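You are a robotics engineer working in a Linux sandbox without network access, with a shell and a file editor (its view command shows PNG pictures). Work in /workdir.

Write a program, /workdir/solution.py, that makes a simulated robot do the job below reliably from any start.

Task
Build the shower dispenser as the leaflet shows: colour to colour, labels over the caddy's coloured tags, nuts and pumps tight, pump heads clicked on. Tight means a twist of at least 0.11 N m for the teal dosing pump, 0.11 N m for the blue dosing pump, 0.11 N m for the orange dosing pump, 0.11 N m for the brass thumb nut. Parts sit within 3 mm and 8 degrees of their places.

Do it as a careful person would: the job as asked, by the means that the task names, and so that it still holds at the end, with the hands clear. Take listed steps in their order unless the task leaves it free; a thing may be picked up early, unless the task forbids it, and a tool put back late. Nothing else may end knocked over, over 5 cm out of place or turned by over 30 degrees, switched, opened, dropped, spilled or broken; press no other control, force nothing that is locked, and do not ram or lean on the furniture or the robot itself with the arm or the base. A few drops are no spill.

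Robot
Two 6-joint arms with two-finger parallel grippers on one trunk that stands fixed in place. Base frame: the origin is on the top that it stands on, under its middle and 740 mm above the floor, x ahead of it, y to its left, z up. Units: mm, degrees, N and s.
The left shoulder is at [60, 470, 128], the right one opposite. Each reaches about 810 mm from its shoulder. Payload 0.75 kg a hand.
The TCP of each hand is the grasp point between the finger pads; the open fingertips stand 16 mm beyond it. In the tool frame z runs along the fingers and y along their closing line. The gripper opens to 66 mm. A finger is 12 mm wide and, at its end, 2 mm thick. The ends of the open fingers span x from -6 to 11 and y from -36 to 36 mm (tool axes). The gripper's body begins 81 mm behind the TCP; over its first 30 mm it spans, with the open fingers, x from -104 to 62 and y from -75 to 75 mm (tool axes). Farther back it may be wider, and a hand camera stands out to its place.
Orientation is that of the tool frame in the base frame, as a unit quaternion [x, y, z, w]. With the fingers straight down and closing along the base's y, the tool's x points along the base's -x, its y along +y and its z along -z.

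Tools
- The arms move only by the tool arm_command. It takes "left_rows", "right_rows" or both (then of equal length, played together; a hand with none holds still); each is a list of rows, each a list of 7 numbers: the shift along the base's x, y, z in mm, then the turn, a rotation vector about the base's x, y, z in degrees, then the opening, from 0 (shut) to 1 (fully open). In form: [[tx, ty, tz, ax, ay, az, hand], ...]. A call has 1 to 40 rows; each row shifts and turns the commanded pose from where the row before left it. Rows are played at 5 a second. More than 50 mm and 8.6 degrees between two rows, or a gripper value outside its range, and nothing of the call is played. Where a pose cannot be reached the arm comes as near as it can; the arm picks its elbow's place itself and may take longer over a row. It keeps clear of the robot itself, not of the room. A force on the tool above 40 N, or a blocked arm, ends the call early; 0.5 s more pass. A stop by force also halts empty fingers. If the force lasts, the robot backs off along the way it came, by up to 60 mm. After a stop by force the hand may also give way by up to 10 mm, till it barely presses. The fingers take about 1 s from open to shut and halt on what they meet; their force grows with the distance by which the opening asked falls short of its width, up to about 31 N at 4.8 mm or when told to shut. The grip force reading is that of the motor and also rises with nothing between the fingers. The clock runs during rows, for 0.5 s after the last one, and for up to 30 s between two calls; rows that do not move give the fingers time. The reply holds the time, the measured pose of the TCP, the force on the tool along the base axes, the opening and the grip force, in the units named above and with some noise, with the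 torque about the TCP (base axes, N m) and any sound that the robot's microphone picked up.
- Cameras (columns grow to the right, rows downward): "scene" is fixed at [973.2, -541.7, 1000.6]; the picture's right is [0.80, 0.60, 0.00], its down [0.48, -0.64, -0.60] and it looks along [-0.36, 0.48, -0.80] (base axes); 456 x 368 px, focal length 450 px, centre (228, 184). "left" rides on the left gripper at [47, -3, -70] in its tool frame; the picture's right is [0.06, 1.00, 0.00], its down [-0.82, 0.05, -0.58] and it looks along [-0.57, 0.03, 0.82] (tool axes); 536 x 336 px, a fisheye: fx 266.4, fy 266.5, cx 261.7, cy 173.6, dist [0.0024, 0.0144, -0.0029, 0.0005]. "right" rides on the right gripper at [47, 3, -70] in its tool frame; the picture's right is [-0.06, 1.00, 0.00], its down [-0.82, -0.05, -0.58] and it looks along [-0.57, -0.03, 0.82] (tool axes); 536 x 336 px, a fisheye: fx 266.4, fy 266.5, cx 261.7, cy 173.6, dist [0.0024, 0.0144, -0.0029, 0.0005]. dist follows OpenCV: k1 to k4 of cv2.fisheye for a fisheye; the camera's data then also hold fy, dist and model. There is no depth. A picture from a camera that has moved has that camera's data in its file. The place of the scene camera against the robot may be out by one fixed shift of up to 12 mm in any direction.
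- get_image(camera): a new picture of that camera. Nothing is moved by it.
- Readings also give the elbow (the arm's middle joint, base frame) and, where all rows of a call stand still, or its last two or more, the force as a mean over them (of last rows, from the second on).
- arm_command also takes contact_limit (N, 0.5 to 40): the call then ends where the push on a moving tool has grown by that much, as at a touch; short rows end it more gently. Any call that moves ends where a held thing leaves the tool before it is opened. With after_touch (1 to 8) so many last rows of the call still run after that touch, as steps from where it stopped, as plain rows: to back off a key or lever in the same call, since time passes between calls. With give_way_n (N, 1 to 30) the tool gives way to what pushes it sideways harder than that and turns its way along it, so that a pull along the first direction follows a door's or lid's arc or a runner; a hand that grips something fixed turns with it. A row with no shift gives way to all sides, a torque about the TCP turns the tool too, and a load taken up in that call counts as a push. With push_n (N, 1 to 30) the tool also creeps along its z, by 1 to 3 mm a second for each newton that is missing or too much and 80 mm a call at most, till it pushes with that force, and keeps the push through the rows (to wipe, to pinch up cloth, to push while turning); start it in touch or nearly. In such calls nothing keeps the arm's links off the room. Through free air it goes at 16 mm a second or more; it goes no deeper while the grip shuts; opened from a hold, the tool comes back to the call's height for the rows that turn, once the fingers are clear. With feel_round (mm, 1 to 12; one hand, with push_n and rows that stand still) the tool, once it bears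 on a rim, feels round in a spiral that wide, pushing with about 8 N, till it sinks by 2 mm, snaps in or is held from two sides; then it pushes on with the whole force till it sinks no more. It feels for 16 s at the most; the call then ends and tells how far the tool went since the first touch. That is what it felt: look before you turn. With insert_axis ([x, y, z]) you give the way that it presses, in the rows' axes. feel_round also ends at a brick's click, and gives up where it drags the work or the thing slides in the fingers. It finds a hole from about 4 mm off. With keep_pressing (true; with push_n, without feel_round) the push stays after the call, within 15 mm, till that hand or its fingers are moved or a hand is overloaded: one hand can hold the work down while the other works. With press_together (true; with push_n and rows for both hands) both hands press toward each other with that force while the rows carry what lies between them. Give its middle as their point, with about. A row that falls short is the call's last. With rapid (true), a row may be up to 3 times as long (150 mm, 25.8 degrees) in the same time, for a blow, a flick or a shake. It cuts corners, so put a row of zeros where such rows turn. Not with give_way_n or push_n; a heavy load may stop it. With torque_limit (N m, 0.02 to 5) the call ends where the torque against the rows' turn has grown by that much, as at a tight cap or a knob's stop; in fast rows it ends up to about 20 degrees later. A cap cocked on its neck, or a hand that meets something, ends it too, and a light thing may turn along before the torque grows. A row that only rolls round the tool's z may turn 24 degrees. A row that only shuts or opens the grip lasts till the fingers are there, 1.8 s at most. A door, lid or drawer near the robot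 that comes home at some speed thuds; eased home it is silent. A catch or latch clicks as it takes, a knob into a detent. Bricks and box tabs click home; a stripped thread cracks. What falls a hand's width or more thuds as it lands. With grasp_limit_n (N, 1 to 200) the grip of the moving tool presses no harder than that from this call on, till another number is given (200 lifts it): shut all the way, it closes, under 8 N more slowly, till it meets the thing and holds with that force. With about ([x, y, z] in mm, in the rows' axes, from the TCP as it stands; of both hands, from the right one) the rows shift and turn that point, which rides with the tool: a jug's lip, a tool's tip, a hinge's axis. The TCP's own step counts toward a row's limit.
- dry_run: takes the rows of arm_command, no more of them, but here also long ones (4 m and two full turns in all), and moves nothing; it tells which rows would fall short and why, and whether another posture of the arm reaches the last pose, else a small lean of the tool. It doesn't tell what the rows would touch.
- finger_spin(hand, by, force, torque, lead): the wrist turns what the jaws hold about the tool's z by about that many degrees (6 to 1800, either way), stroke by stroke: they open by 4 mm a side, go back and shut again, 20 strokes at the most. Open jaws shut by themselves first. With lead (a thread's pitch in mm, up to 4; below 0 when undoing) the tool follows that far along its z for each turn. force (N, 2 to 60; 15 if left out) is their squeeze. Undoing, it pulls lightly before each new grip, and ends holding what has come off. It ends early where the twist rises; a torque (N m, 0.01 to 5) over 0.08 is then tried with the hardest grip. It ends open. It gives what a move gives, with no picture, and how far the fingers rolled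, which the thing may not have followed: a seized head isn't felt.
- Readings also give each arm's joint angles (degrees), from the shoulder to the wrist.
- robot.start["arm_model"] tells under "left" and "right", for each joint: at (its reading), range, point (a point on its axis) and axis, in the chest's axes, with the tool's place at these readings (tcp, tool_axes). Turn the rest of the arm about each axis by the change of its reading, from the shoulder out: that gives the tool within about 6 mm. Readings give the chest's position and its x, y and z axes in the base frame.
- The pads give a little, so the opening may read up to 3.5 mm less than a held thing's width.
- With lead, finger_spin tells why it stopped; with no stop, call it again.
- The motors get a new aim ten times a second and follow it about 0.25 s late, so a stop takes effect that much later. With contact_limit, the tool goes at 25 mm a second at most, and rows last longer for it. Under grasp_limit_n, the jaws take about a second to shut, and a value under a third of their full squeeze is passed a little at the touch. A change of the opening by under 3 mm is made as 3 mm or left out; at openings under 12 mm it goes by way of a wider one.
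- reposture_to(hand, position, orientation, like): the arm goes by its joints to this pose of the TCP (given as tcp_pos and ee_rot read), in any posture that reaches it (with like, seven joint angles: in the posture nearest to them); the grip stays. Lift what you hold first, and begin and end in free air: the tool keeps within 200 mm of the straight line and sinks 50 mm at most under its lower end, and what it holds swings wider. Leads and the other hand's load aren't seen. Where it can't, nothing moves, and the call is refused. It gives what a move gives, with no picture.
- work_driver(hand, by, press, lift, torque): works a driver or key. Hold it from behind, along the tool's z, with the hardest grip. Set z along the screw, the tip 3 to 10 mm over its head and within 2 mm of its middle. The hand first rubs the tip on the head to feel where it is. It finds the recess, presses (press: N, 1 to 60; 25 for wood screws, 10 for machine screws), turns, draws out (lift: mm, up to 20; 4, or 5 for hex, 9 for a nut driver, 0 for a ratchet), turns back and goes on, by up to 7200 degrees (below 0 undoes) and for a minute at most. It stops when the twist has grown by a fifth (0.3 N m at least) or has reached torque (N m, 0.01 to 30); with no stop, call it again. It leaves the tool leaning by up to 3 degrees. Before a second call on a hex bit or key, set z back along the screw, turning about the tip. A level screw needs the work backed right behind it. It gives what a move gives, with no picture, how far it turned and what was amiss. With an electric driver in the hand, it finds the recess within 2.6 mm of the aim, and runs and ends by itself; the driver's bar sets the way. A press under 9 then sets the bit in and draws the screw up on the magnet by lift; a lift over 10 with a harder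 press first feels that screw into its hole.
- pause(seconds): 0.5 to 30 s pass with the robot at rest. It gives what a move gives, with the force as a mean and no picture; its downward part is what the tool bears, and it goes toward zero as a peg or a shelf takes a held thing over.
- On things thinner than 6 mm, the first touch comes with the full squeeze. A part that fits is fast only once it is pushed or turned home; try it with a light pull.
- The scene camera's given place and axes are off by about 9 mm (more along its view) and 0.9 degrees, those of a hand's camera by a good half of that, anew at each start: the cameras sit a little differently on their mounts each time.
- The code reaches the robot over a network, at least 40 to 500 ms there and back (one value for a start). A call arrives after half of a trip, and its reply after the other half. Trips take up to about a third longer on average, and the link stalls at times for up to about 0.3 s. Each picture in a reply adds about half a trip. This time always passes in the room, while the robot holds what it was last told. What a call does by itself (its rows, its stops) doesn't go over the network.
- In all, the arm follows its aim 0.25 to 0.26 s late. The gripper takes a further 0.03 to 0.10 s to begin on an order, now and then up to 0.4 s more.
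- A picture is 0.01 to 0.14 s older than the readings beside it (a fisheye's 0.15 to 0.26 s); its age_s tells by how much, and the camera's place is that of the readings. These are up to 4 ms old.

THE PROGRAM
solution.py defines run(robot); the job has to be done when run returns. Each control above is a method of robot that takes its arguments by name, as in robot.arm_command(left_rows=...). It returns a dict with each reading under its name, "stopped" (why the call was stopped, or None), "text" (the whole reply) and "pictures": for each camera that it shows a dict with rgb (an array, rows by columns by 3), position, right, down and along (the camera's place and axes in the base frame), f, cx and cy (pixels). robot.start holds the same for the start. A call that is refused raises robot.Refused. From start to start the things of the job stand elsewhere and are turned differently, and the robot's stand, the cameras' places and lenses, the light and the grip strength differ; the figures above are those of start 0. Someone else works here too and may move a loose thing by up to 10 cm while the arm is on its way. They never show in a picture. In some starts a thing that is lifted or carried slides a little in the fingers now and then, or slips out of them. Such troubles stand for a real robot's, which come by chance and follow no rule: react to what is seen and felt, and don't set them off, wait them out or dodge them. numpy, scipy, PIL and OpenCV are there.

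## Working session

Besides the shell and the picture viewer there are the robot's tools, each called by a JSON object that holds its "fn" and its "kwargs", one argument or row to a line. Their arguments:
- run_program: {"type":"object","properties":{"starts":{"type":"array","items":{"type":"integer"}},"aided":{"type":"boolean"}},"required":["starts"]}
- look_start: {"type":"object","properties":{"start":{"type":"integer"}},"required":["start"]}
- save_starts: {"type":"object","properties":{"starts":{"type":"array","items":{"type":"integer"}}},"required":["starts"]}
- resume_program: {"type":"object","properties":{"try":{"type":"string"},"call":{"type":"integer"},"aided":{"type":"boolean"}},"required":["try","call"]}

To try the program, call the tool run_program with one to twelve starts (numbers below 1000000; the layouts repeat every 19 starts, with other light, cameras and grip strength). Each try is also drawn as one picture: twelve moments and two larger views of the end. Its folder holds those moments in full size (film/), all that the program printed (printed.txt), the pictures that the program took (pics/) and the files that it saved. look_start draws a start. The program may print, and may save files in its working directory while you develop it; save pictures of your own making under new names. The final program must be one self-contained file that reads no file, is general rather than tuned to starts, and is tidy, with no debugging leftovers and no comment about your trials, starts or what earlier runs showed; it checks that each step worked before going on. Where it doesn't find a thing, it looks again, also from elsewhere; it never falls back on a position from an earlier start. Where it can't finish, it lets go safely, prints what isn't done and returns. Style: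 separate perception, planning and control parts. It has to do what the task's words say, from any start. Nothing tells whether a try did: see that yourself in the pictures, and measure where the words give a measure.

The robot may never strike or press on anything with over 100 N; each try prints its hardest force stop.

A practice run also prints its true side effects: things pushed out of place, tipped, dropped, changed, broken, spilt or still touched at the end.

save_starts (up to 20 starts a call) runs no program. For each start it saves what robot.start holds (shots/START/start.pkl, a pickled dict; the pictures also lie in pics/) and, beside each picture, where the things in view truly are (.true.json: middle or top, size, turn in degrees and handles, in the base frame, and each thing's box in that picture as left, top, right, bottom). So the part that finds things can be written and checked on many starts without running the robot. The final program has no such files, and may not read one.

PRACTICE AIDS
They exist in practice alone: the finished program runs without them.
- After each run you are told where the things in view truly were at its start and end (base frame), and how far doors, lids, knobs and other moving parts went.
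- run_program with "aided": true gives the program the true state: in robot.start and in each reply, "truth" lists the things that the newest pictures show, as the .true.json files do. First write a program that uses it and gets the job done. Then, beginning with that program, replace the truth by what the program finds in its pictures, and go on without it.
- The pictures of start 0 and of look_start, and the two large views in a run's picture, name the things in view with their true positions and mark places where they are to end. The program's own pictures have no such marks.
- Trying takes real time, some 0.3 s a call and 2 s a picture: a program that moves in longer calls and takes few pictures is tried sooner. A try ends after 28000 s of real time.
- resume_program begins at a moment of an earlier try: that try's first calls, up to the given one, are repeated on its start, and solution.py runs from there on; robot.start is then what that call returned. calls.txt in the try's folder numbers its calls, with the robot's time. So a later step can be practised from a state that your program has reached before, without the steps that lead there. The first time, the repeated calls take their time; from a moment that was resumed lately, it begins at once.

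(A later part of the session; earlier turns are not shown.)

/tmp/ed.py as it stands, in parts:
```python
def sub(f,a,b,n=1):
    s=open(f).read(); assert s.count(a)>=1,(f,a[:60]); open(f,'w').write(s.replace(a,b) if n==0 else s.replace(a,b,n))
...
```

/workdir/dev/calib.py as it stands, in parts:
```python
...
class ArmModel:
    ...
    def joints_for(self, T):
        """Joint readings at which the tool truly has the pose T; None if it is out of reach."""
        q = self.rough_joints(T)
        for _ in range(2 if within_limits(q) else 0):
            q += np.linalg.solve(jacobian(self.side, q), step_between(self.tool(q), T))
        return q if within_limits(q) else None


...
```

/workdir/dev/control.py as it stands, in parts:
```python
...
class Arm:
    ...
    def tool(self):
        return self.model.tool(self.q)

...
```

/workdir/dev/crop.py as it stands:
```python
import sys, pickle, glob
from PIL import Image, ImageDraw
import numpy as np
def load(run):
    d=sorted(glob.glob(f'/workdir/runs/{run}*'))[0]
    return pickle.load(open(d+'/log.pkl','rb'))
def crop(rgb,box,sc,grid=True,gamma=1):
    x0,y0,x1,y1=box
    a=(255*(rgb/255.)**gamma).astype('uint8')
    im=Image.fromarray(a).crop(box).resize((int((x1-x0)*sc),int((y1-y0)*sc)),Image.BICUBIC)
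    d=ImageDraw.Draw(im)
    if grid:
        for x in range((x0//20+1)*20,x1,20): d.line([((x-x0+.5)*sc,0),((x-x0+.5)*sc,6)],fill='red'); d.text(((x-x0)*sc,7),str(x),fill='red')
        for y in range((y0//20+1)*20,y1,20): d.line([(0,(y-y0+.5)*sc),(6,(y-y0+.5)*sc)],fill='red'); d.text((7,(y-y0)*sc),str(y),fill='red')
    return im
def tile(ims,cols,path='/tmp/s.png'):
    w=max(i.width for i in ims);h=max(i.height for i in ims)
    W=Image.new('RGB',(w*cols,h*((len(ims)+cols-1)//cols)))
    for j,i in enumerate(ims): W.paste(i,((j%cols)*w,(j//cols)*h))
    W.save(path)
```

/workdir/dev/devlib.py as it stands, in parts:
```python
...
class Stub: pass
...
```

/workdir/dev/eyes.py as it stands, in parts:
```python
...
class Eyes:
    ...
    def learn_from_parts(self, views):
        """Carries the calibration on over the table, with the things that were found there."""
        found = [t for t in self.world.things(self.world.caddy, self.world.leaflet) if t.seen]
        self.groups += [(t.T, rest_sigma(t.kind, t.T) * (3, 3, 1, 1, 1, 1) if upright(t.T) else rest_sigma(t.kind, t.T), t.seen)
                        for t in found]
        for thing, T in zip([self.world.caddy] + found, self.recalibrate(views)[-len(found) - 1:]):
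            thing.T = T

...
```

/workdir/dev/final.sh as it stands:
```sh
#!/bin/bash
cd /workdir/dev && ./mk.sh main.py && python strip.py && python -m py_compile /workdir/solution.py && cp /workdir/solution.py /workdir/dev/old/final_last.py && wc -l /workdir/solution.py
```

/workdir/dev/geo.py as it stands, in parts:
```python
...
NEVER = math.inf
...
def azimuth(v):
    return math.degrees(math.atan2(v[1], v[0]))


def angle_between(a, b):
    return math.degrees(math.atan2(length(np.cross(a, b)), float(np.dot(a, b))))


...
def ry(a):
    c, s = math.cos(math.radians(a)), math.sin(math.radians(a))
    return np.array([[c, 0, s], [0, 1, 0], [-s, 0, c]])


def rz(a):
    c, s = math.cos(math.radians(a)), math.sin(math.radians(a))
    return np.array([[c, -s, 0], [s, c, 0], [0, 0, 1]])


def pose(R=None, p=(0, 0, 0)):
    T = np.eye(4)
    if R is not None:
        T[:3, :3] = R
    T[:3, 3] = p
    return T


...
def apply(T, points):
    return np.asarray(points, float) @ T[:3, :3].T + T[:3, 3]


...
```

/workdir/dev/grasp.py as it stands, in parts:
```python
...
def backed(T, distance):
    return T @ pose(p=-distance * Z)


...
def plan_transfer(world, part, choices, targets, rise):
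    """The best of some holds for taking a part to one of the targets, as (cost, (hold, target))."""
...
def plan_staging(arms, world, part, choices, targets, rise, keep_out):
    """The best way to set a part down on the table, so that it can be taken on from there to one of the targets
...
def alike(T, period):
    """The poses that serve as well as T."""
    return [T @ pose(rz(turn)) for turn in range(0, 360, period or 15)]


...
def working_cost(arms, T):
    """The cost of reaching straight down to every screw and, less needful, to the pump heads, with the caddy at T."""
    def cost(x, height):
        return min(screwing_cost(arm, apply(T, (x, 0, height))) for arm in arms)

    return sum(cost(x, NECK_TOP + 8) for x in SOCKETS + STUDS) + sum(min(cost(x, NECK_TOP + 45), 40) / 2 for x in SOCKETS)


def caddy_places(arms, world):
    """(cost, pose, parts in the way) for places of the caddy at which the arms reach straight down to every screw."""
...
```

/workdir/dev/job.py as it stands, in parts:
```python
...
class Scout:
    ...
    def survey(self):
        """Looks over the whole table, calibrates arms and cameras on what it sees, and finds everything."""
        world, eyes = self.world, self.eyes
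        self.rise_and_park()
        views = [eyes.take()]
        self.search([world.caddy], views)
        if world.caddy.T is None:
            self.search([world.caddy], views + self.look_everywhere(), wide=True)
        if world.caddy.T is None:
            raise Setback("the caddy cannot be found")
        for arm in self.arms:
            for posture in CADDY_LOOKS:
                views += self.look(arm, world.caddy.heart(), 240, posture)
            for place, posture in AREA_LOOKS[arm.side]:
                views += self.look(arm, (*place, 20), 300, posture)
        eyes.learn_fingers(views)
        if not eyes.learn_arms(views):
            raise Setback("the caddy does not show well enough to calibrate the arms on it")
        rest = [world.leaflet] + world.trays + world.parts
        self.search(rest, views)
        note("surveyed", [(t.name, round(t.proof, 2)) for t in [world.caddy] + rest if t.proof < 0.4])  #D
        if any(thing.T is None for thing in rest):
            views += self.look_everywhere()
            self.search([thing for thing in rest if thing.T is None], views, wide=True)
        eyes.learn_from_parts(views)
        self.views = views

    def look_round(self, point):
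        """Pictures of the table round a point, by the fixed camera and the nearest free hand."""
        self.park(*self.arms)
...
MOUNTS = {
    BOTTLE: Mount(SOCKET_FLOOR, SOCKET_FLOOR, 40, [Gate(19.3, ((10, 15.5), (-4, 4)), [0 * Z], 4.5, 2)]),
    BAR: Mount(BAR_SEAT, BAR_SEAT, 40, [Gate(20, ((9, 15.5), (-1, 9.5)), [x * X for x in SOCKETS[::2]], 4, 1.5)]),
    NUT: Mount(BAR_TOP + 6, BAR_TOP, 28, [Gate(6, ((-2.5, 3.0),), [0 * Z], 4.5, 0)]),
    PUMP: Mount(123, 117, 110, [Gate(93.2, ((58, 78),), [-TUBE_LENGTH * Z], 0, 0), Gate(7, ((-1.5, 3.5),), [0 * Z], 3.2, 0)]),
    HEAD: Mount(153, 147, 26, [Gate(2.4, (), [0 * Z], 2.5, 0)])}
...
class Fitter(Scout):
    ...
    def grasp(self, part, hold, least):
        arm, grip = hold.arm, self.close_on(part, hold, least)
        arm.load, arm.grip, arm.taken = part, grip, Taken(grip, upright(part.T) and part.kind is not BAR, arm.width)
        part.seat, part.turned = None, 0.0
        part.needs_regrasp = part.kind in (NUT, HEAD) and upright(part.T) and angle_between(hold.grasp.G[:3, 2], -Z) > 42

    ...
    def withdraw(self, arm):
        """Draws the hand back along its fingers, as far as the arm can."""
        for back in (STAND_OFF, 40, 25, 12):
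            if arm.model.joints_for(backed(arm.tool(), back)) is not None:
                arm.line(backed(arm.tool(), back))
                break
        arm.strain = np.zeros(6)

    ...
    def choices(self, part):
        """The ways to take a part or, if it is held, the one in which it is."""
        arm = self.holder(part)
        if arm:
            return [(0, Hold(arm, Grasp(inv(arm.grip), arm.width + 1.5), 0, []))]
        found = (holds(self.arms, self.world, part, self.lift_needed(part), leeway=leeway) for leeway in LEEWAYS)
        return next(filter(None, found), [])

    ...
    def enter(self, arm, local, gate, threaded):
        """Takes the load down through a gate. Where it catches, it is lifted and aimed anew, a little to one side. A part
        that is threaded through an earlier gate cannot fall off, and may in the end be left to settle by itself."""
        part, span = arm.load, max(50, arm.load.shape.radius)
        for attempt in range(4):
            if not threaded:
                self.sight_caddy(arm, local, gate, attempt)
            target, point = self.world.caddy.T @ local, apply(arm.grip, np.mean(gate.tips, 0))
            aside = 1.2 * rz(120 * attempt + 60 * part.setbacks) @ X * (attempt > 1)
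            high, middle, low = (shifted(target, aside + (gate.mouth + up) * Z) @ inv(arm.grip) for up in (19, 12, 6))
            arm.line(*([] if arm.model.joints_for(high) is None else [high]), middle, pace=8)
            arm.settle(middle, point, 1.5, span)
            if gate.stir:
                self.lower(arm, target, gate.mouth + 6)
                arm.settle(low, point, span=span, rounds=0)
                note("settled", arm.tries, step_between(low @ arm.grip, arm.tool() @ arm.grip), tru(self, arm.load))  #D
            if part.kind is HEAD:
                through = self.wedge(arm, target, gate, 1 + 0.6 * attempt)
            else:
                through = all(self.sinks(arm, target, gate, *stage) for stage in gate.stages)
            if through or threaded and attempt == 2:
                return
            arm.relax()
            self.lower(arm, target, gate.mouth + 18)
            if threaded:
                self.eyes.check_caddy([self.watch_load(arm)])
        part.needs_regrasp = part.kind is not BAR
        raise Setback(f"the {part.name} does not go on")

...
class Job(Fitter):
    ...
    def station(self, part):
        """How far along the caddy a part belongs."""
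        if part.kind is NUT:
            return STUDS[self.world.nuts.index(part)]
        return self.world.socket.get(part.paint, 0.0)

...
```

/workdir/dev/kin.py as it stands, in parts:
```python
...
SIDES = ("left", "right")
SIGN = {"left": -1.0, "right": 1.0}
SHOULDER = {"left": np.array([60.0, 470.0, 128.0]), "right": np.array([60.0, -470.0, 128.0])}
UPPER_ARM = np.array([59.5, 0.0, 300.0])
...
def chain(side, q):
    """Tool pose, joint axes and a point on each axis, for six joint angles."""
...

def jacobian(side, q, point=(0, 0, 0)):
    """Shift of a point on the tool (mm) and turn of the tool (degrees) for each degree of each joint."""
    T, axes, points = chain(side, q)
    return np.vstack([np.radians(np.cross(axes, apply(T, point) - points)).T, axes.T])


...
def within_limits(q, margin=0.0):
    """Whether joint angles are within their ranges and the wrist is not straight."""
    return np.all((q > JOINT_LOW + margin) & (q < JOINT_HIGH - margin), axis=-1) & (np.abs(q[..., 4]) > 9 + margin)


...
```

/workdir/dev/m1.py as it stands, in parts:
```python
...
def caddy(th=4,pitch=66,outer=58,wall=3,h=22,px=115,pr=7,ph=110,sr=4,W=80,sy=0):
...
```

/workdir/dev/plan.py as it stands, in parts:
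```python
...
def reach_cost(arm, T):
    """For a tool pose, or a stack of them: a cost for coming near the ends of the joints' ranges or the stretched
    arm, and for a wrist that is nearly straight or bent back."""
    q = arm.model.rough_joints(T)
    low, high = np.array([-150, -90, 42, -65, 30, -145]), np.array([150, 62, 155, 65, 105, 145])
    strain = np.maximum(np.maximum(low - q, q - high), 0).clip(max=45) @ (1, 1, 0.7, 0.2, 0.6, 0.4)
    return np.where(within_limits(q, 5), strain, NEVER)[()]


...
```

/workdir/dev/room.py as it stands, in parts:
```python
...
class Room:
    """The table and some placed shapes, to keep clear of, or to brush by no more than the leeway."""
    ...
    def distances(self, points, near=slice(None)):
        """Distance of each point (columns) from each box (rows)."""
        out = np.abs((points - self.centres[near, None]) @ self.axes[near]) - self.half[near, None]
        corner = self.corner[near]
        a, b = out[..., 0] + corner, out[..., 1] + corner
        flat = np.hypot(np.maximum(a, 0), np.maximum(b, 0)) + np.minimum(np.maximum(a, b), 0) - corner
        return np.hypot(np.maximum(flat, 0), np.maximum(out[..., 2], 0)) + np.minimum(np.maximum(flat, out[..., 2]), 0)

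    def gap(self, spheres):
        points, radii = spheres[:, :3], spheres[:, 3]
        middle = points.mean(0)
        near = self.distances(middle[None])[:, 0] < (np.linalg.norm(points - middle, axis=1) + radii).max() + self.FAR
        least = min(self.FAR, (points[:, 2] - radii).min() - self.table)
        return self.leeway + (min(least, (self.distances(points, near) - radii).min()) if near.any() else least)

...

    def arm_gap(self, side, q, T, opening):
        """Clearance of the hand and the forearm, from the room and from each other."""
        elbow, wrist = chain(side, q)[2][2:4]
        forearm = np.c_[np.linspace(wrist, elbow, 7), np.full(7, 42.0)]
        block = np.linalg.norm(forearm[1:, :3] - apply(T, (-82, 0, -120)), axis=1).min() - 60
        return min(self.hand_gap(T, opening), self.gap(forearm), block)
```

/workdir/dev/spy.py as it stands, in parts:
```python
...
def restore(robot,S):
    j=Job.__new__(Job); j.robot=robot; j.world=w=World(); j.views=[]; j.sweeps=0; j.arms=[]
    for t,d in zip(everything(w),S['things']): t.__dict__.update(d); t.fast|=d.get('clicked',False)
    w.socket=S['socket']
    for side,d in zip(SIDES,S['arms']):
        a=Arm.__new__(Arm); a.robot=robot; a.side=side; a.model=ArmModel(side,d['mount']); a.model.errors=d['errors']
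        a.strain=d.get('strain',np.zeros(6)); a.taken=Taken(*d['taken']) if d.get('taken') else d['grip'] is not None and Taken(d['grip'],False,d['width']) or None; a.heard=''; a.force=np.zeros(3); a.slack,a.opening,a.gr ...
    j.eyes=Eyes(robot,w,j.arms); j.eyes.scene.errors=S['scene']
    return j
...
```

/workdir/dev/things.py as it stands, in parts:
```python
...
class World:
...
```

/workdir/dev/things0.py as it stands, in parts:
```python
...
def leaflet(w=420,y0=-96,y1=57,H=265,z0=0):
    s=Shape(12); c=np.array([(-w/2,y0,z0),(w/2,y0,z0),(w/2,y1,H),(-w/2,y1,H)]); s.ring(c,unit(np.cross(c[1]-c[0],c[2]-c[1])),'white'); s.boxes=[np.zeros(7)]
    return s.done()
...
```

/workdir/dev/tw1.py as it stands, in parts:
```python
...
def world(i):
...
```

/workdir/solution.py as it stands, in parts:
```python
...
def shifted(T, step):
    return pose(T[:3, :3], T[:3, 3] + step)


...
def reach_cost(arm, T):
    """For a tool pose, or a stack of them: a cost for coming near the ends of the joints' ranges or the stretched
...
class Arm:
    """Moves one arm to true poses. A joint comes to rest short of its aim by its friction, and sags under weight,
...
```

```bash
cd /workdir/dev; cat > st_u2.py <<'EOF'
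from devlib import *
R=pickle.load(open('/tmp/upper.pkl','rb')); w=World(); rows=[]
for d,tr,Q in R:
    if tr is None: continue
    room=Room([(w.leaflet.shape,pose(rz(tr['yaw']),(*tr['centre'][:2],0)))],-NEVER); room.FAR=200.
    best={s:(999,) for s in SIDES}
    for n,s,q,f,p in Q:
        T,ax,pts=chain(s,q)
        line=np.linspace(pts[1],pts[2],15)[6:]
        g=min(room.distances(line+k*ax[1]).min() for k in (-25,0,25))
        fo=room.distances(np.linspace(pts[2],pts[3],15)).min()
        if g<best[s][0]: best[s]=(g,fo,n,q,np.array(f),np.array(p))
    s=min(SIDES,key=lambda s:best[s][0]); rows.append((best[s][0],d,s,tr['centre'][:2],tr['yaw'],best[s][1:]))
np.set_printoptions(precision=0)
for r in sorted(rows,key=lambda r:r[0])[:22]: print(f'{r[0]:.0f}',r[1],int(r[1].split('start')[1])%19,*r[2:5],f'{r[5][0]:.0f}',*r[5][1:])
print(sorted({(int(d.split('start')[1])%19,*tr['centre'][:2],tr['yaw']) for d,tr,_ in R if tr}))
EOF
python st_u2.py
```

```text
-5 040_start2023 9 left [183.0, 100.0] 96.0 62 220 [  66.   42.   45.  -15.   66. -148.] [ 0. -0. -2.] [366. -87. 162.]
-5 031_start389 9 left [183.0, 100.0] 96.0 60 332 [  66.   42.   42.  -16.   69. -147.] [-4.  9. -2.] [370. -86. 170.]
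5 039_start2003 8 right [191.0, -53.0] 97.0 33 133 [62. 45. 36. -3. 89.  0.] [4. 6. 3.] [341.  46. 149.]
6 032_start388 8 right [191.0, -53.0] 97.0 43 169 [ 57.  46.  32.  10.  84. 136.] [-12. -17.  -5.] [367.  60. 174.]
12 030_start12 12 right [180.0, -50.0] 90.0 57 141 [61. 47. 28. -3. 97. -2.] [ 0. -1.  1.] [347.  29. 171.]
13 029_start27 8 right [191.0, -53.0] 97.0 45 143 [ 63.  42.  43.   5.  64. 163.] [ -6. -11.  -2.] [343. 113. 170.]
23 029_start24 5 left [204.0, 15.0] 89.0 41 641 [ 60.  47.  26.   2. 115.  26.] [-6. 10. -3.] [316.  19. 179.]
24 030_start40 2 left [218.0, 31.0] 96.0 44 6 [ 62.  45.  29. -26.  90. -63.] [-8. 18. -5.] [412. -14. 213.]
25 030_start7 7 left [209.0, 46.0] 94.0 63 220 [ 56.  45.  37.  17.  73. 144.] [ 1. -1.  2.] [369. -88. 168.]
25 029_start40 2 left [218.0, 31.0] 96.0 45 6 [ 62.  44.  30. -26.  89. -63.] [-6. 11. -2.] [411. -15. 206.]
26 033_start397 17 right [198.0, -28.0] 96.0 48 143 [ 55.  45.  37.  20.  72. 149.] [-8. -9. -3.] [375.  87. 171.]
26 032_start380 0 left [180.0, 50.0] 92.0 55 251 [  70.   40.   46.  -20.   72. -137.] [-0.  3. -4.] [336. -81. 165.]
27 040_start2017 3 left [181.0, 31.0] 84.0 48 207 [  67.   41.   41.  -11.   80. -148.] [-5. 12. -3.] [326. -68. 170.]
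29 036_start411 12 right [180.0, -50.0] 90.0 68 102 [ 60.  41.  40.  -2.  93. -11.] [1. 2. 2.] [343.  16. 169.]
29 036_start406 7 left [209.0, 46.0] 94.0 65 223 [ 56.  43.  40.  16.  72. 144.] [ 0. -1.  1.] [365. -83. 167.]
30 034_start398 18 right [182.0, -23.0] 90.0 52 119 [64. 44. 37. -4. 91.  5.] [-5. -9. -2.] [326.  40. 154.]
31 034_start396 16 left [184.0, 52.0] 88.0 69 239 [ 57.  40.  49.  17.  70. 142.] [ 0. -1.  2.] [349. -71. 143.]
33 029_start37 18 right [182.0, -23.0] 90.0 61 122 [ 61.  44.  44.   2.  85. -30.] [-4. -8. -2.] [336.  34. 109.]
35 040_start2018 4 left [180.0, 0.0] 90.0 57 220 [63. 47. 29.  0. 83.  3.] [ 4. -6.  1.] [346. -83. 172.]
37 033_start384 4 left [180.0, 0.0] 90.0 57 201 [63. 46. 30.  0. 83.  3.] [-5. 10. -4.] [338. -84. 178.]
38 030_start13 13 right [186.0, -43.0] 82.0 79 104 [61. 46. 30.  0. 93. -7.] [-5. -9. -3.] [344.  41. 171.]
38 033_start386 6 right [171.0, -22.0] 87.0 66 134 [65. 43. 38. -4. 88.  8.] [ -5. -11.  -3.] [319.  53. 158.]
[(0, 180.0, 50.0, 92.0), (1, 160.0, 3.0, 91.0), (2, 218.0, 31.0, 96.0), (3, 181.0, 31.0, 84.0), (4, 180.0, 0.0, 90.0), (5, 204.0, 15.0, 89.0), (6, 171.0, -22.0, 87.0), (7, 209.0, 46.0, 94.0), (8, 191.0, -53.0, 97.0), (9, 183.0, 100.0, 96.0), (10, 179.0, -7.0, 92.0), (11, 182.0, 7.0, 94.0), (12, 180.0, -50.0, 90.0), (13, 186.0, -43.0, 82.0), (14, 173.0, 0.0, 88.0), (15, 189.0, 14.0, 95.0), (16, 184.0, 52.0, 88.0), (17, 198.0, -28.0, 96.0), (18, 182.0, -23.0, 90.0)]
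```

```bash
cd /workdir/dev; cat > st_u3.py <<'EOF'
from devlib import *
R=pickle.load(open('/tmp/upper.pkl','rb')); rows=[]
B=np.array([(x,-93+150*s,266*s) for x in np.linspace(-213.5,213.5,86) for s in np.linspace(.6,1,25) if abs(x)>120])
np.set_printoptions(precision=0)
for d,tr,Q in R:
    if tr is None: continue
    P=apply(pose(rz(tr['yaw']),(*tr['centre'][:2],0)),B); A=[]
    for n,s,q,f,p in Q:
        T,ax,pts=chain(s,q)
        if abs(pts[2][1])>400: continue
        L=(P-pts[1])@(rz(SIGN[s]*q[0])@ry(q[1]))
        tube=np.linalg.norm(L-np.outer(L[:,2].clip(0,300),Z),axis=1); el=np.linalg.norm(L-UPPER_ARM,axis=1)
        A.append((tube.min(),el.min(),n,s[0],L[tube.argmin()],L[el.argmin()]-UPPER_ARM,np.array(f),np.array(p)))
    rows.append((d,min(A,key=lambda a:a[0]),min(A,key=lambda a:a[1]),[a[2] for a in A if a[1]<55]))
for d,a,_,_ in sorted(rows,key=lambda r:r[1][0])[:6]: print('tube',d,f'{a[0]:.0f}',a[2],a[3],a[4],a[6],a[7])
for d,_,a,N in sorted(rows,key=lambda r:r[2][1])[:14]: print('elbow',d,f'{a[1]:.0f}',a[2],a[3],a[5],a[6],a[7],N[:14])
EOF
python st_u3.py
```

```text
tube 031_start389 41 332 l [ 31. -28. 215.] [-4.  9. -2.] [370. -86. 170.]
tube 040_start2023 44 220 l [ 34. -28. 214.] [ 0. -0. -2.] [366. -87. 162.]
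tube 039_start2003 58 623 r [ 18.  55. 253.] [-3. -3.  1.] [547.   7.  32.]
tube 032_start388 61 169 r [ 56.  25. 254.] [-12. -17.  -5.] [367.  60. 174.]
tube 030_start12 63 141 r [ 45.  45. 248.] [ 0. -1.  1.] [347.  29. 171.]
tube 029_start27 72 56 r [ 69.  20. 251.] [ -6. -13.   2.] [349.  48.  27.]
elbow 039_start2003 37 133 r [ 14.  17. -30.] [4. 6. 3.] [341.  46. 149.] [131, 133, 135, 136, 137, 138, 139, 140, 141, 143, 146, 147, 150, 153]
elbow 032_start388 40 100 r [ 18.  15. -32.] [1. 2. 2.] [332.  53. 174.] [54, 55, 56, 100, 104, 105, 106, 107, 109, 112, 113, 116, 119, 120]
elbow 029_start27 47 143 r [ 26.  13. -38.] [ -6. -11.  -2.] [343. 113. 170.] [55, 56, 57, 58, 143, 145, 147, 148, 149, 151, 154, 157, 158, 594]
elbow 040_start2017 49 207 l [ 31.  -7. -37.] [-5. 12. -3.] [326. -68. 170.] [207, 213, 214, 215, 216, 218, 221, 222]
elbow 029_start24 49 641 l [ 12. -43. -21.] [-6. 10. -3.] [316.  19. 179.] [639, 641, 642]
elbow 030_start40 52 6 l [ 15. -38. -31.] [-8. 18. -5.] [412. -14. 213.] [6]
elbow 029_start40 52 6 l [ 17. -38. -31.] [-6. 11. -2.] [411. -15. 206.] [6]
elbow 034_start398 55 156 r [ 24.  33. -36.] [ -5. -10.  -2.] [375. 117. 162.] [156]
elbow 033_start397 55 143 r [ 14.  44. -31.] [-8. -9. -3.] [375.  87. 171.] []
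elbow 032_start380 59 251 l [ 26. -26. -47.] [-0.  3. -4.] [336. -81. 165.] []
elbow 039_start2006 63 676 l [ 47. -32. -28.] [-2. 10. -3.] [317.  17. 222.] []
elbow 030_start30 63 136 r [ 45.  41. -16.] [ -5. -12.  -3.] [386. 111. 161.] []
elbow 040_start2018 65 220 l [ 21. -58. -22.] [ 4. -6.  1.] [346. -83. 172.] []
elbow 033_start384 65 201 l [ 23. -57. -21.] [-5. 10. -4.] [338. -84. 178.] []
```

View /workdir/runs/043_start1005/film/04_283s.png

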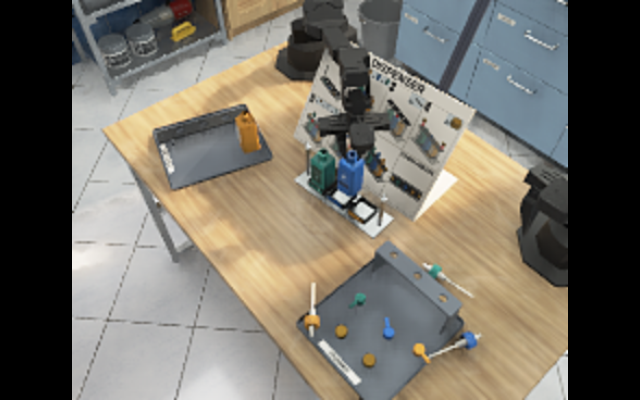

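```bash
cd /workdir/dev; cat fake.py; cat m_f.py | head -30; sed -n 1,140p control.py; sed -n 60,100p kin.py; grep -n "def rough_joints" -B1 -A22 calib.py
```

```text
from devlib import *
from truthlib import start_truth
class Fake:
    """kinematic stand-in"""
    class Refused(Exception): pass
    def __init__(s,i):
        s.start=pickle.load(open(f'/workdir/shots/{i}/start.pkl','rb')); s.r=dict(s.start); s.rows=0
        s.T={h:pose(Rotation.from_quat(s.r[h+'_ee_rot']).as_matrix(),s.r[h+'_tcp_pos']) for h in SIDES}
    def arm_command(s,**kw):
        for h in SIDES:
            for row in kw.get(h+'_rows',[]): s.T[h]=stepped(s.T[h],np.array(row[:6])); s.rows+=1
            q=ik(h,s.T[h]); s.r[h+'_tcp_pos']=s.T[h][:3,3]; s.r[h+'_ee_rot']=Rotation.from_matrix(s.T[h][:3,:3]).as_quat(); s.r[h+'_joint angles']=np.insert(q,2,0)
        s.r['stopped']=None; return s.r
    def get_image(s,camera): return s.start
if __name__=='__main__':
  for i in (0,1,12):
    r=Fake(i); j=Job(r); w=j.world; tr={t['name']:t for t in start_truth(i)}
    def find(th,*a): t=tr['dispenser '+th.name]; th.T=pose(rz(t['yaw']),t['centre'][:2]+[0])
    j.eyes.find=find; j.eyes.take=lambda arm=None:(arm and print(arm.side,arm.tool()[:3,3].round(),arm.q.round(),r.rows) if i==1 else 0)
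    t0=time.time(); print(len(j.survey_pictures()),r.rows,time.time()-t0)
from spy import *
def run(robot):
    j=begin(robot); a=j.arms[0]
    try:
        j.rise_and_park()
        for goal in ([-35,-15,150,20,-28,10],[-40,-18,145,-45,-25,-100],[-35,-15,150,5,-35,150]):
            a.follow([np.array(goal,float)]); print(goal,a.q,a.tool()[:3,3])
            a.follow([PARKED]); print('back',a.q)
    finally: j.robot.save()
from grasp import *
# ======================================================================================
# Control
# ======================================================================================


class Arm:
    """Moves one arm to true poses. A joint comes to rest short of its aim by its friction, and sags under weight,
    so the aim is led by that much; slack is where in its band of friction each joint stands now, and strain how far
    the aim has run on beyond that."""

    FRICTION = np.array([0.3, 0.7, 0.45, 0.08, 0.06, 0.24])
    SAG = np.array([0.0, 0.18, 0.15, 0.7, 0.9, 0.0])
    GIVE = np.array([0.36, 0.36, 0.3, 1.4, 1.8, 0.0])
    LEAST_STEP = np.array([0.25, 0.25, 0.4, 0.0, 0.0, 0.0])

    def __init__(self, robot, side):
        self.robot, self.side, self.heard = robot, side, ""
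        self.model = ArmModel(side, inv(self.read(robot.start)) @ View(robot.start["pictures"][side]).given)
        self.slack, self.strain, self.opening = np.zeros(6), np.zeros(6), FULL_OPENING
        self.load = self.grip = self.taken = None

    def read(self, reply):
        side = self.side
        T = pose(Rotation.from_quat(reply[f"{side}_ee_rot"]).as_matrix(), reply[f"{side}_tcp_pos"])
        self.q = joints_near(side, T, np.delete(reply[f"{side}_joint angles"], 2))
        self.width, self.force = reply[f"{side}_gripper_width"], np.array(reply[f"{side}_force"])
        self.twist = -T[:3, 2] @ reply[f"{side}_wrist_torque"]
        self.heard += "".join(line for line in reply["text"].splitlines() if line.startswith("heard"))
        return T

    def tool(self):
        return self.model.tool(self.q)

    def aim(self, q, slack):
        return fk(self.side, q - self.SAG * weight_torques(self.side, q) + slack)

    def play(self, steps, most_turn=8.5, **options):
        """Plays steps of the commanded pose, and returns why they were stopped, if so."""
        rows = []
        for step in steps:
            pieces = math.ceil(max(length(step[:3]) / 49, length(step[3:]) / most_turn, 1))
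            rows += [[*(step / pieces).tolist(), self.opening / FULL_OPENING]] * pieces
        for first in range(0, len(rows), 40):
            reply = self.robot.arm_command(**{f"{self.side}_rows": rows[first:first + 40]}, **options)
            self.read(reply)
            if reply["stopped"]:
                self.slack, self.strain = np.zeros(6), np.zeros(6)
                return reply["stopped"]
        return None

    def play_aims(self, aims, **options):
        return self.play([step_between(a, b) for a, b in zip(aims, aims[1:])] + [np.zeros(6)], **options)

    def paced(self, way, pace):
        """Joint angles, row by row, along a way; no row is longer than pace, and the ends are eased."""
        dense = [self.q]
        for q in way:
            dense += list(np.linspace(dense[-1], q, 2 + int(np.abs(q - dense[-1]).max() / 3))[1:])
        steps = [step_between(fk(self.side, a), fk(self.side, b)) for a, b in zip(dense, dense[1:])]
        effort = np.cumsum([0] + [max(length(s[:3]) / pace, length(s[3:]) / min(pace, 7.5), 1e-6) for s in steps])
        marks = np.cumsum([1.0] if effort[-1] < 0.4 else [0.6] + [1.0] * int(effort[-1]) + [0.5, 0.2])
        return np.array([np.interp(marks / marks[-1] * effort[-1], effort, joint) for joint in np.array(dense).T]).T

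    def follow(self, way, pace=40.0, touch=None):
        """Goes through joint waypoints. With touch (N), it stops at such a push and tells whether it did."""
        aims, slack, last, run = [self.aim(self.q, self.slack)], self.slack, self.q, np.zeros(6)
        for k, q in enumerate(self.paced(way, pace)):
            move = q - last
            run = np.where(move * run < 0, 0, run) + move
            slack = np.where(np.abs(run) > 0.05 + 0.3 * self.LEAST_STEP, np.sign(run) * self.FRICTION, slack)
            aims += [self.aim(last, (self.slack + 3 * slack) / 4)] * (k == 0) + [self.aim(q, slack)]
            last = q
        stopped = self.play_aims(aims, **({"contact_limit": touch} if touch else {}))
        if not stopped:
            self.note_lag(slack + last - self.q, run)
        elif not touch or "left the tool" in stopped:
            raise Setback(f"the {self.side} arm was stopped ({stopped})")
        return bool(stopped)

    def note_lag(self, lag, run):
        """Splits what the joints lag behind their aim, after running so far one way, into slack and strain."""
        self.slack = np.clip(lag, np.where(run > 0.6, self.FRICTION - 0.1, -self.FRICTION),
                             np.where(run < -0.6, 0.1 - self.FRICTION, self.FRICTION))
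        self.strain = self.strain + lag - self.slack

    def relax(self):
        """Takes the aim back to where the tool is, after it has pressed or pulled on something."""
        step = step_between(self.aim(self.q + self.strain, self.slack), self.aim(self.q, self.slack))
        self.strain = np.zeros(6)
        if length(step) > 1.5:
            self.play([step / 4] * 4 + [np.zeros(6)])

    def line(self, *poses, pace=15.0, touch=None):
        """Moves the tool along straight lines through true poses."""
        way, last = [], self.tool()
        for T in poses:
            step = step_between(last, T)
            count = 1 + int(max(length(step[:3]) / 12, length(step[3:]) / 4))
            way += [self.model.joints_for(stepped(last, step * (k + 1) / count)) for k in range(count)]
            last = T
        if any(q is None for q in way):
            raise Setback(f"the {self.side} arm cannot reach along that line")
        return self.follow(way, pace, touch)

    def shift(self, step, **options):
        return self.line(shifted(self.tool(), step), **options)

    def settle(self, T, point=(0, 0, 0), tolerance=0.7, span=50.0, rounds=3):
        """Brings a point of the tool, and what lies within span of it, over the place that it has in the pose T: for
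        some rounds with all joints and then, as the large ones cannot take very small steps, with the wrist alone. It
        lets be when something holds the wrist back."""
        goal, before = self.model.joints_for(T), self.strain
        for k in range(rounds + 6):
            now = self.tool()
            miss, turn = apply(T, point) - apply(now, point), step_between(now, T)[3:]
            coarse = k < rounds and goal is not None and (abs(miss[2]) > 3 or length(turn[:2]) > 1.2 or length(miss[:2]) > 3.5)
            if not coarse and max(length(miss[:2]), span * math.radians(abs(turn[2]))) < tolerance * (1 + 0.08 * k):
                break
            q = np.where(np.abs(goal - self.q) > self.LEAST_STEP, goal, self.q) if coarse else self.q.copy()
            then = self.model.tool(q)
            left = np.r_[(apply(T, point) - apply(then, point))[:2], step_between(then, T)[5]]
            q += (1.0 if coarse else 0.75) * self.wrist_steps(q, point) @ left
            self.follow([q], 8.0)
            if np.abs(self.strain - before)[3:5].max() > 0.8:
                note("held back", self.strain - before)  #D
                self.relax()
                break
        self.strain = np.zeros(6)
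        self.tries = k  #D

    def wrist_steps(self, q, point):
        """The steps of the joints, of which only the wrist's move, for a level shift of a point and a turn about the upright."""
        J = jacobian(self.side, q, point)[[0, 1, 5]] * (0, 0, 0, 1, 1, 1)
        return np.linalg.solve(J.T @ J + 0.03 * np.eye(6), J.T)

    def per_newton(self, point):
        """How far each joint gives, and has to be aimed on, where a point of the tool bears down with one newton."""
        return -self.GIVE * np.degrees(jacobian(self.side, self.q, point)[2]) / 1000

    outward = np.cos(heading) * T[..., 0, :3] + np.sin(heading) * T[..., 1, :3]
    across = np.cos(heading) * T[..., 1, 2:3] - np.sin(heading) * T[..., 0, 2:3]
    under = np.cos(pitch) * outward - np.sin(pitch) * T[..., 2, :3]
    along = np.sin(pitch) * outward + np.cos(pitch) * T[..., 2, :3]
    q = np.degrees(np.stack([s * heading[..., 0], lean - crank, bend + crank, s * np.arctan2(across[..., 0], under[..., 2]),
                             np.arccos(along[..., 2].clip(-1, 1)), s * np.arctan2(along[..., 1], -along[..., 0])], -1))
    return np.where(np.abs(q[..., 3:4]) > 152, q * (1, 1, 1, 1, -1, 1) - np.sign(q) * (0, 0, 0, 180, 0, 180), q)


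def within_limits(q, margin=0.0):
    """Whether joint angles are within their ranges and the wrist is not straight."""
    return np.all((q > JOINT_LOW + margin) & (q < JOINT_HIGH - margin), axis=-1) & (np.abs(q[..., 4]) > 9 + margin)


def joints_near(side, T, q):
    """Joint angles that give the pose T, found from angles close to them."""
    q = np.array(q, float)
    scale = np.array([1, 1, 1, 4, 4, 4.0])
    for _ in range(4):
        J = jacobian(side, q) * scale[:, None]
        q += np.linalg.solve(J.T @ J + 0.003 * np.eye(6), J.T @ (step_between(fk(side, q), T) * scale))
    return q
30-
31:    def rough_joints(self, T):
32-        """Joint readings for a tool pose, or a stack of them, leaving out the smaller errors."""
33-        shoulder = pose(p=SHOULDER[self.side])
34-        return ik(self.side, shoulder @ inv(shoulder @ twist(self.errors[12:18])) @ T) - self.errors[:6]
35-
36-    def joints_for(self, T):
37-        """Joint readings at which the tool truly has the pose T; None if it is out of reach."""
38-        q = self.rough_joints(T)
39-        for _ in range(2 if within_limits(q) else 0):
40-            q += np.linalg.solve(jacobian(self.side, q), step_between(self.tool(q), T))
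41-        return q if within_limits(q) else None
42-
43-
44-class SceneModel:
45-    """The fixed camera; its errors are a twist of its given place."""
46-
47-    SIGMA = np.array([10, 10, 15, 0.8, 0.8, 0.8])
48-
49-    def __init__(self):
50-        self.errors = np.zeros(6)
51-
52-    def camera(self, view, errors=None):
53-        return view.given @ twist(self.errors if errors is None else errors)
```

```bash
cd /workdir/dev; mkdir -p old/b0540 && cp *.py old/b0540/; cat > e_u.py <<'EOF'
from ed import *
sub('kin.py', """def jacobian(side, q, point=(0, 0, 0)):
""", """def upper_arm(side, q):
    \"\"\"Two points on the outer part of the upper arm, and the elbow, for joint angles or a stack of them.\"\"\"
    heading, lean = np.radians(SIGN[side] * q[..., :1]), np.radians(q[..., 1:2])
    ahead, _, up = np.array([200 * Z, 250 * Z, UPPER_ARM]).T
    out, height = ahead * np.cos(lean) + up * np.sin(lean), up * np.cos(lean) - ahead * np.sin(lean)
    return SHOULDER[side] + np.stack([out * np.cos(heading), out * np.sin(heading), height], -1)


def jacobian(side, q, point=(0, 0, 0)):
""", 1)
sub('room.py', """    def arm_gap(self, side, q, T, opening):
        \"\"\"Clearance of the hand and the forearm, from the room and from each other.\"\"\"
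""", """    def upper_arm_gap(self, side, q):
        \"\"\"Clearance of the upper arm and the elbow, for joint angles or a stack of them.\"\"\"
        points = upper_arm(side, q)
        nearest = self.distances(points.reshape(-1, 3)).min(0, initial=NEVER)
        return (nearest.reshape(points.shape[:-1]) - (30, 30, 40)).min(-1)

    def arm_gap(self, side, q, T, opening):
        \"\"\"Clearance of the whole arm from the room, and of the hand from the forearm.\"\"\"
""", 1)
sub('room.py', "self.gap(forearm), block)", "self.gap(forearm), self.upper_arm_gap(side, q), block)", 1)
sub('plan.py', """    \"\"\"For a tool pose, or a stack of them: a cost for coming near the ends of the joints' ranges or the stretched
    arm, and for a wrist that is nearly straight or bent back.\"\"\"
""", """    \"\"\"For a tool pose, or a stack of them: a cost for coming near the ends of the joints' ranges or the stretched
    arm, for a wrist that is nearly straight or bent back, and for an elbow close to what stands beside the arm.\"\"\"
""", 1)
sub('plan.py', """    return np.where(within_limits(q, 5), strain, NEVER)[()]
""", """    gap = arm.beside.upper_arm_gap(arm.side, q)
    return np.where(within_limits(q, 5) & (gap > 0), strain + 2 * np.maximum(18 - gap, 0), NEVER)[()]
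""", 1)
sub('control.py', """        self.load = self.grip = self.taken = None
""", """        self.load = self.grip = self.taken = None
        self.beside = Room([])
""", 1)
sub('control.py', """    def aim(self, q, slack):
""", """    def reaches(self, T):
        q = self.model.joints_for(T)
        return q is not None and self.beside.upper_arm_gap(self.side, q) > 0

    def aim(self, q, slack):
""", 1)
sub('job.py', "            if arm.model.joints_for(backed(arm.tool(), back)) is not None:", "            if arm.reaches(backed(arm.tool(), back)):", 1)
sub('job.py', "arm.line(*([] if arm.model.joints_for(high) is None else [high]), middle, pace=8)", "arm.line(*([high] if arm.reaches(high) else []), middle, pace=8)", 1)
sub('job.py', """        eyes.learn_from_parts(views)
        self.views = views
""", """        eyes.learn_from_parts(views)
        for arm in self.arms if world.leaflet.T is not None else ():
            arm.beside = Room([(world.leaflet.shape, world.leaflet.T)])
        self.views = views
""", 1)
sub('spy.py', "j.arms.append(a)", "a.beside=Room([(w.leaflet.shape,w.leaflet.T)] if w.leaflet.T is not None else []); j.arms.append(a)", 1)
EOF
python e_u.py; cat > t_u.py <<'EOF'
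from devlib import *
import sys,os
from multiprocessing import Pool
def decide(j,part):
    w=j.world; m=MOUNTS[part.kind]; ch=j.choices(part); tg=alike(w.caddy.T@pose(p=(j.station(part),0,m.loose)),part.kind.period)
    cost,plan=plan_transfer(w,part,ch,tg,m.rise); staged=NEVER
    if cost>35: staged,_=plan_staging(j.arms,w,part,ch,tg,m.rise,[])
    return round(cost) if cost<NEVER else 999,(round(staged) if staged<NEVER else 999),plan and plan[0].arm.side[0]+str(round(angle_between(plan[0].grasp.G[:3,2],-Z)))
def one(d):
    out=[]; r=Stub(); r.start=None; t=[0,0]
    for k,n in enumerate(sorted(int(f.split('_')[-1][:-4]) for f in glob.glob(f'/workdir/runs/{d}/ck_*'))):
        res=[]
        for new in (0,1):
            j=spy.restore(r,pickle.load(open(f'/workdir/runs/{d}/ck_{n}.pkl','rb'))); w=j.world; t0=time.process_time()
            if not new:
                for a in j.arms: a.beside=Room([])
            if k==0:
                P=caddy_places(j.arms,w); res.append(('caddy',P and (round(P[0][0]),*P[0][1][:2,3].round().tolist(),round(azimuth(P[0][1][:,0])))))
            elif w.socket:
                left=[p for p in w.bottles+[w.bar]+w.nuts+w.pumps+w.heads if not p.done]
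                if left and left[0].T is not None: res.append((left[0].name,decide(j,left[0]),*([round(working_cost(j.arms,w.caddy.T))] if left[0] is w.bottles[0] else [])))
            t[new]+=time.process_time()-t0
        if len(res)==2 and res[0]!=res[1]: out.append(f'{res[0]} -> {res[1][1:]}')
    print(d,int(d.split('start')[1])%19,np.round(t),'leaflet',w.leaflet.T[:2,3].round(),round(azimuth(w.leaflet.T[:,0]),1),*out,sep=' | ',flush=True)
if __name__=='__main__':
    D={int(d.split('start')[1])%19:os.path.basename(d) for d in sorted(glob.glob('/workdir/runs/0[234]*')) if len(glob.glob(d+'/ck_*.pkl'))>15}
    with Pool(4) as p: p.map(one,[D[k] for k in sorted(D)]+['032_start388'],1)
EOF
nproc; time python t_u.py
```

```text
2
032_start380 | 0 | [23. 23.] | leaflet | [184.  55.] | 91.6 | ('first nut', (8, 999, 'l30')) -> ((9, 999, 'l30'),)
036_start401 | 2 | [25. 25.] | leaflet | [211.  35.] | 95.7
040_start2017 | 3 | [31. 31.] | leaflet | [180.  32.] | 83.9 | ('first nut', (9, 999, 'l20')) -> ((9, 999, 'l30'),)
032_start381 | 1 | [34. 33.] | leaflet | [159.   3.] | 91.3
040_start2018 | 4 | [21. 21.] | leaflet | [178.  -3.] | 89.6
040_start2019 | 5 | [30. 30.] | leaflet | [206.  27.] | 89.0 | ('teal bottle', (1, 999, 'r10'), 10) -> ((1, 999, 'r10'), 11) | ('first nut', (9, 999, 'l30')) -> ((11, 999, 'l40'),)
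039_start2003 | 8 | [29. 29.] | leaflet | [189. -56.] | 96.5 | ('blue bottle', (9, 999, 'r10')) -> ((11, 999, 'r20'),) | ('orange bottle', (20, 999, 'r30')) -> ((34, 999, 'r40'),)
031_start389 | 9 | [30. 30.] | leaflet | [183.  96.] | 96.2 | ('first nut', (49, 26, 'l40')) -> ((49, 27, 'l40'),)
030_start10 | 10 | [31. 31.] | leaflet | [179.  -8.] | 91.6
039_start2006 | 11 | [26. 25.] | leaflet | [189.   3.] | 94.1
036_start411 | 12 | [23. 23.] | leaflet | [181. -90.] | 90.1
030_start15 | 15 | [23. 23.] | leaflet | [188.  11.] | 94.1
034_start396 | 16 | [18. 18.] | leaflet | [194.  52.] | 88.2
034_start398 | 18 | [21. 22.] | leaflet | [191. -20.] | 90.0 | ('blue bottle', (7, 999, 'r10')) -> ((9, 999, 'r20'),)
032_start388 | 8 | [27. 27.] | leaflet | [188. -57.] | 96.7 | ('caddy', (-6, 338.0, 40.0, 98)) -> ((-6, 338.0, 32.0, 98),) | ('teal bottle', (2, 999, 'r10'), 2) -> ((2, 999, 'r10'), 3) | ('blue bottle', (7, 999, 'r10')) -> ((11, 999, 'r20'),) | ('orange bottle', (22, 999, 'r30')) -> ((33, 999, 'r30'),)
real	7m28.884s
user	14m29.668s
sys	0m1.326s
```

```bash
cd /workdir/dev; cat > st_l.py <<'EOF'
from devlib import *
R=pickle.load(open('/tmp/upper.pkl','rb'))
for d,tr,Q in sorted(R,key=lambda r:int(r[0].split('start')[1])%19):
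    F=sorted(glob.glob(f'/workdir/runs/{d}/ck_*'))
    if not tr or not F: continue
    L=pickle.load(open(F[0],'rb'))['things'][1]
    print(f"{int(d.split('start')[1])%19}:{d[9:]}",(L['T'][:2,3]-tr['centre'][:2]).round(),round(azimuth(L['T'][:,0])-tr['yaw']),round(L['proof'],2),len(F),end=' | ')
EOF
python st_l.py
```

```text
0:380 [4. 5.] 0 0.53 16 | 1:381 [-1. -0.] 0 0.31 16 | 1:1996 [-2. -6.] 0 0.43 15 | 2:40 [-8. -0.] -1 0.47 14 | 2:40 [-8.  0.] -1 0.47 17 | 2:401 [-7.  4.] 0 0.44 16 | 3:383 [1. 5.] 0 0.44 16 | 3:383 [1. 6.] 0 0.43 17 | 3:2017 [-1.  1.] 0 0.43 17 | 4:23 [-3. -3.] 0 0.39 16 | 4:384 [-1. -4.] 0 0.45 17 | 4:2018 [-2. -3.] 0 0.42 17 | 5:24 [4. 0.] 0 0.54 13 | 5:385 [ 2. 10.] 0 0.43 11 | 5:385 [2. 8.] 0 0.43 14 | 5:2019 [ 2. 12.] 0 0.49 16 | 6:386 [-6.  4.] 0 0.4 15 | 6:2001 [-7.  4.] 0 0.43 15 | 7:7 [5. 1.] 0 0.53 15 | 7:406 [4. 1.] 0 0.56 15 | 8:27 [-2. -4.] 0 0.4 16 | 8:388 [-3. -4.] 0 0.54 16 | 8:2003 [-2. -3.] 0 0.47 16 | 9:389 [ 0. -4.] 0 0.37 17 | 9:2023 [-2.  7.] 1 0.51 15 | 10:10 [-0. -1.] 0 0.37 16 | 10:409 [-3.  0.] -1 0.3 15 | 11:30 [ 7. -2.] 0 0.43 14 | 11:2006 [ 7. -4.] 0 0.44 16 | 12:12 [2. 3.] 1 0.35 16 | 12:411 [  1. -40.] 0 0.41 16 | 13:13 [ -9. -54.] -1 0.41 14 | 14:394 [3. 4.] 1 0.42 15 | 15:15 [-1. -3.] -1 0.49 16 | 16:396 [10.  0.] 0 0.51 16 | 17:397 [ 6. -2.] 0 0.48 15 | 18:37 [ 5. -1.] 0 0.47 15 | 18:398 [9. 3.] 0 0.46 17 | 
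```

```bash
cd /workdir/dev && ./final.sh; python names.py ../solution.py | grep -v "^unused [a-zA-Z_0-9]* [a-z_]* [0-9]*$"; grep -nE "note\(|tru\(|checkpoint|#D|#R|open\(|pickle|truth" ../solution.py; awk 'length>132' ../solution.py | wc -l; cp ../solution.py old/final_044.py; cd .. && python -W error - <<'EOF'
import solution as s, numpy as np, pickle
class R: pass
r=R(); r.start=pickle.load(open('/workdir/shots/0/start.pkl','rb'))
a=s.Arm(r,'left'); T=a.tool()
print(s.reach_cost(a,T), s.reach_cost(a,np.array([T,s.shifted(T,900*s.X)])), a.reaches(T), a.reaches(s.shifted(T,900*s.X)))
w=s.World(); a.beside=s.Room([(w.leaflet.shape,s.pose(s.rz(90),(180,50,0)))])
print(s.reach_cost(a,T), s.reach_cost(a,np.array([T,s.shifted(T,900*s.X)])), a.beside.upper_arm_gap('left',a.q), s.upper_arm('left',a.q)[-1], r.start['left_elbow'], s.Room([]).arm_gap('left',a.q,T,66))
EOF
```

```text
2762 /workdir/solution.py
unused globals ['run']
unused methods/attrs []
unknown self attrs set()
0
0.0 [ 0. inf] True False
0.0 [ 0. inf] 176.3874615598795 [152.18631115 435.83823515 417.61165007] [152.0, 436.1, 418.1] 22.0
Exception ignored in: <_io.FileIO name='/workdir/shots/0/start.pkl' mode='rb' closefd=True>
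Traceback (most recent call last):
  File "<stdin>", line 3, in <module>
ResourceWarning: unclosed file <_io.BufferedReader name='/workdir/shots/0/start.pkl'>
```

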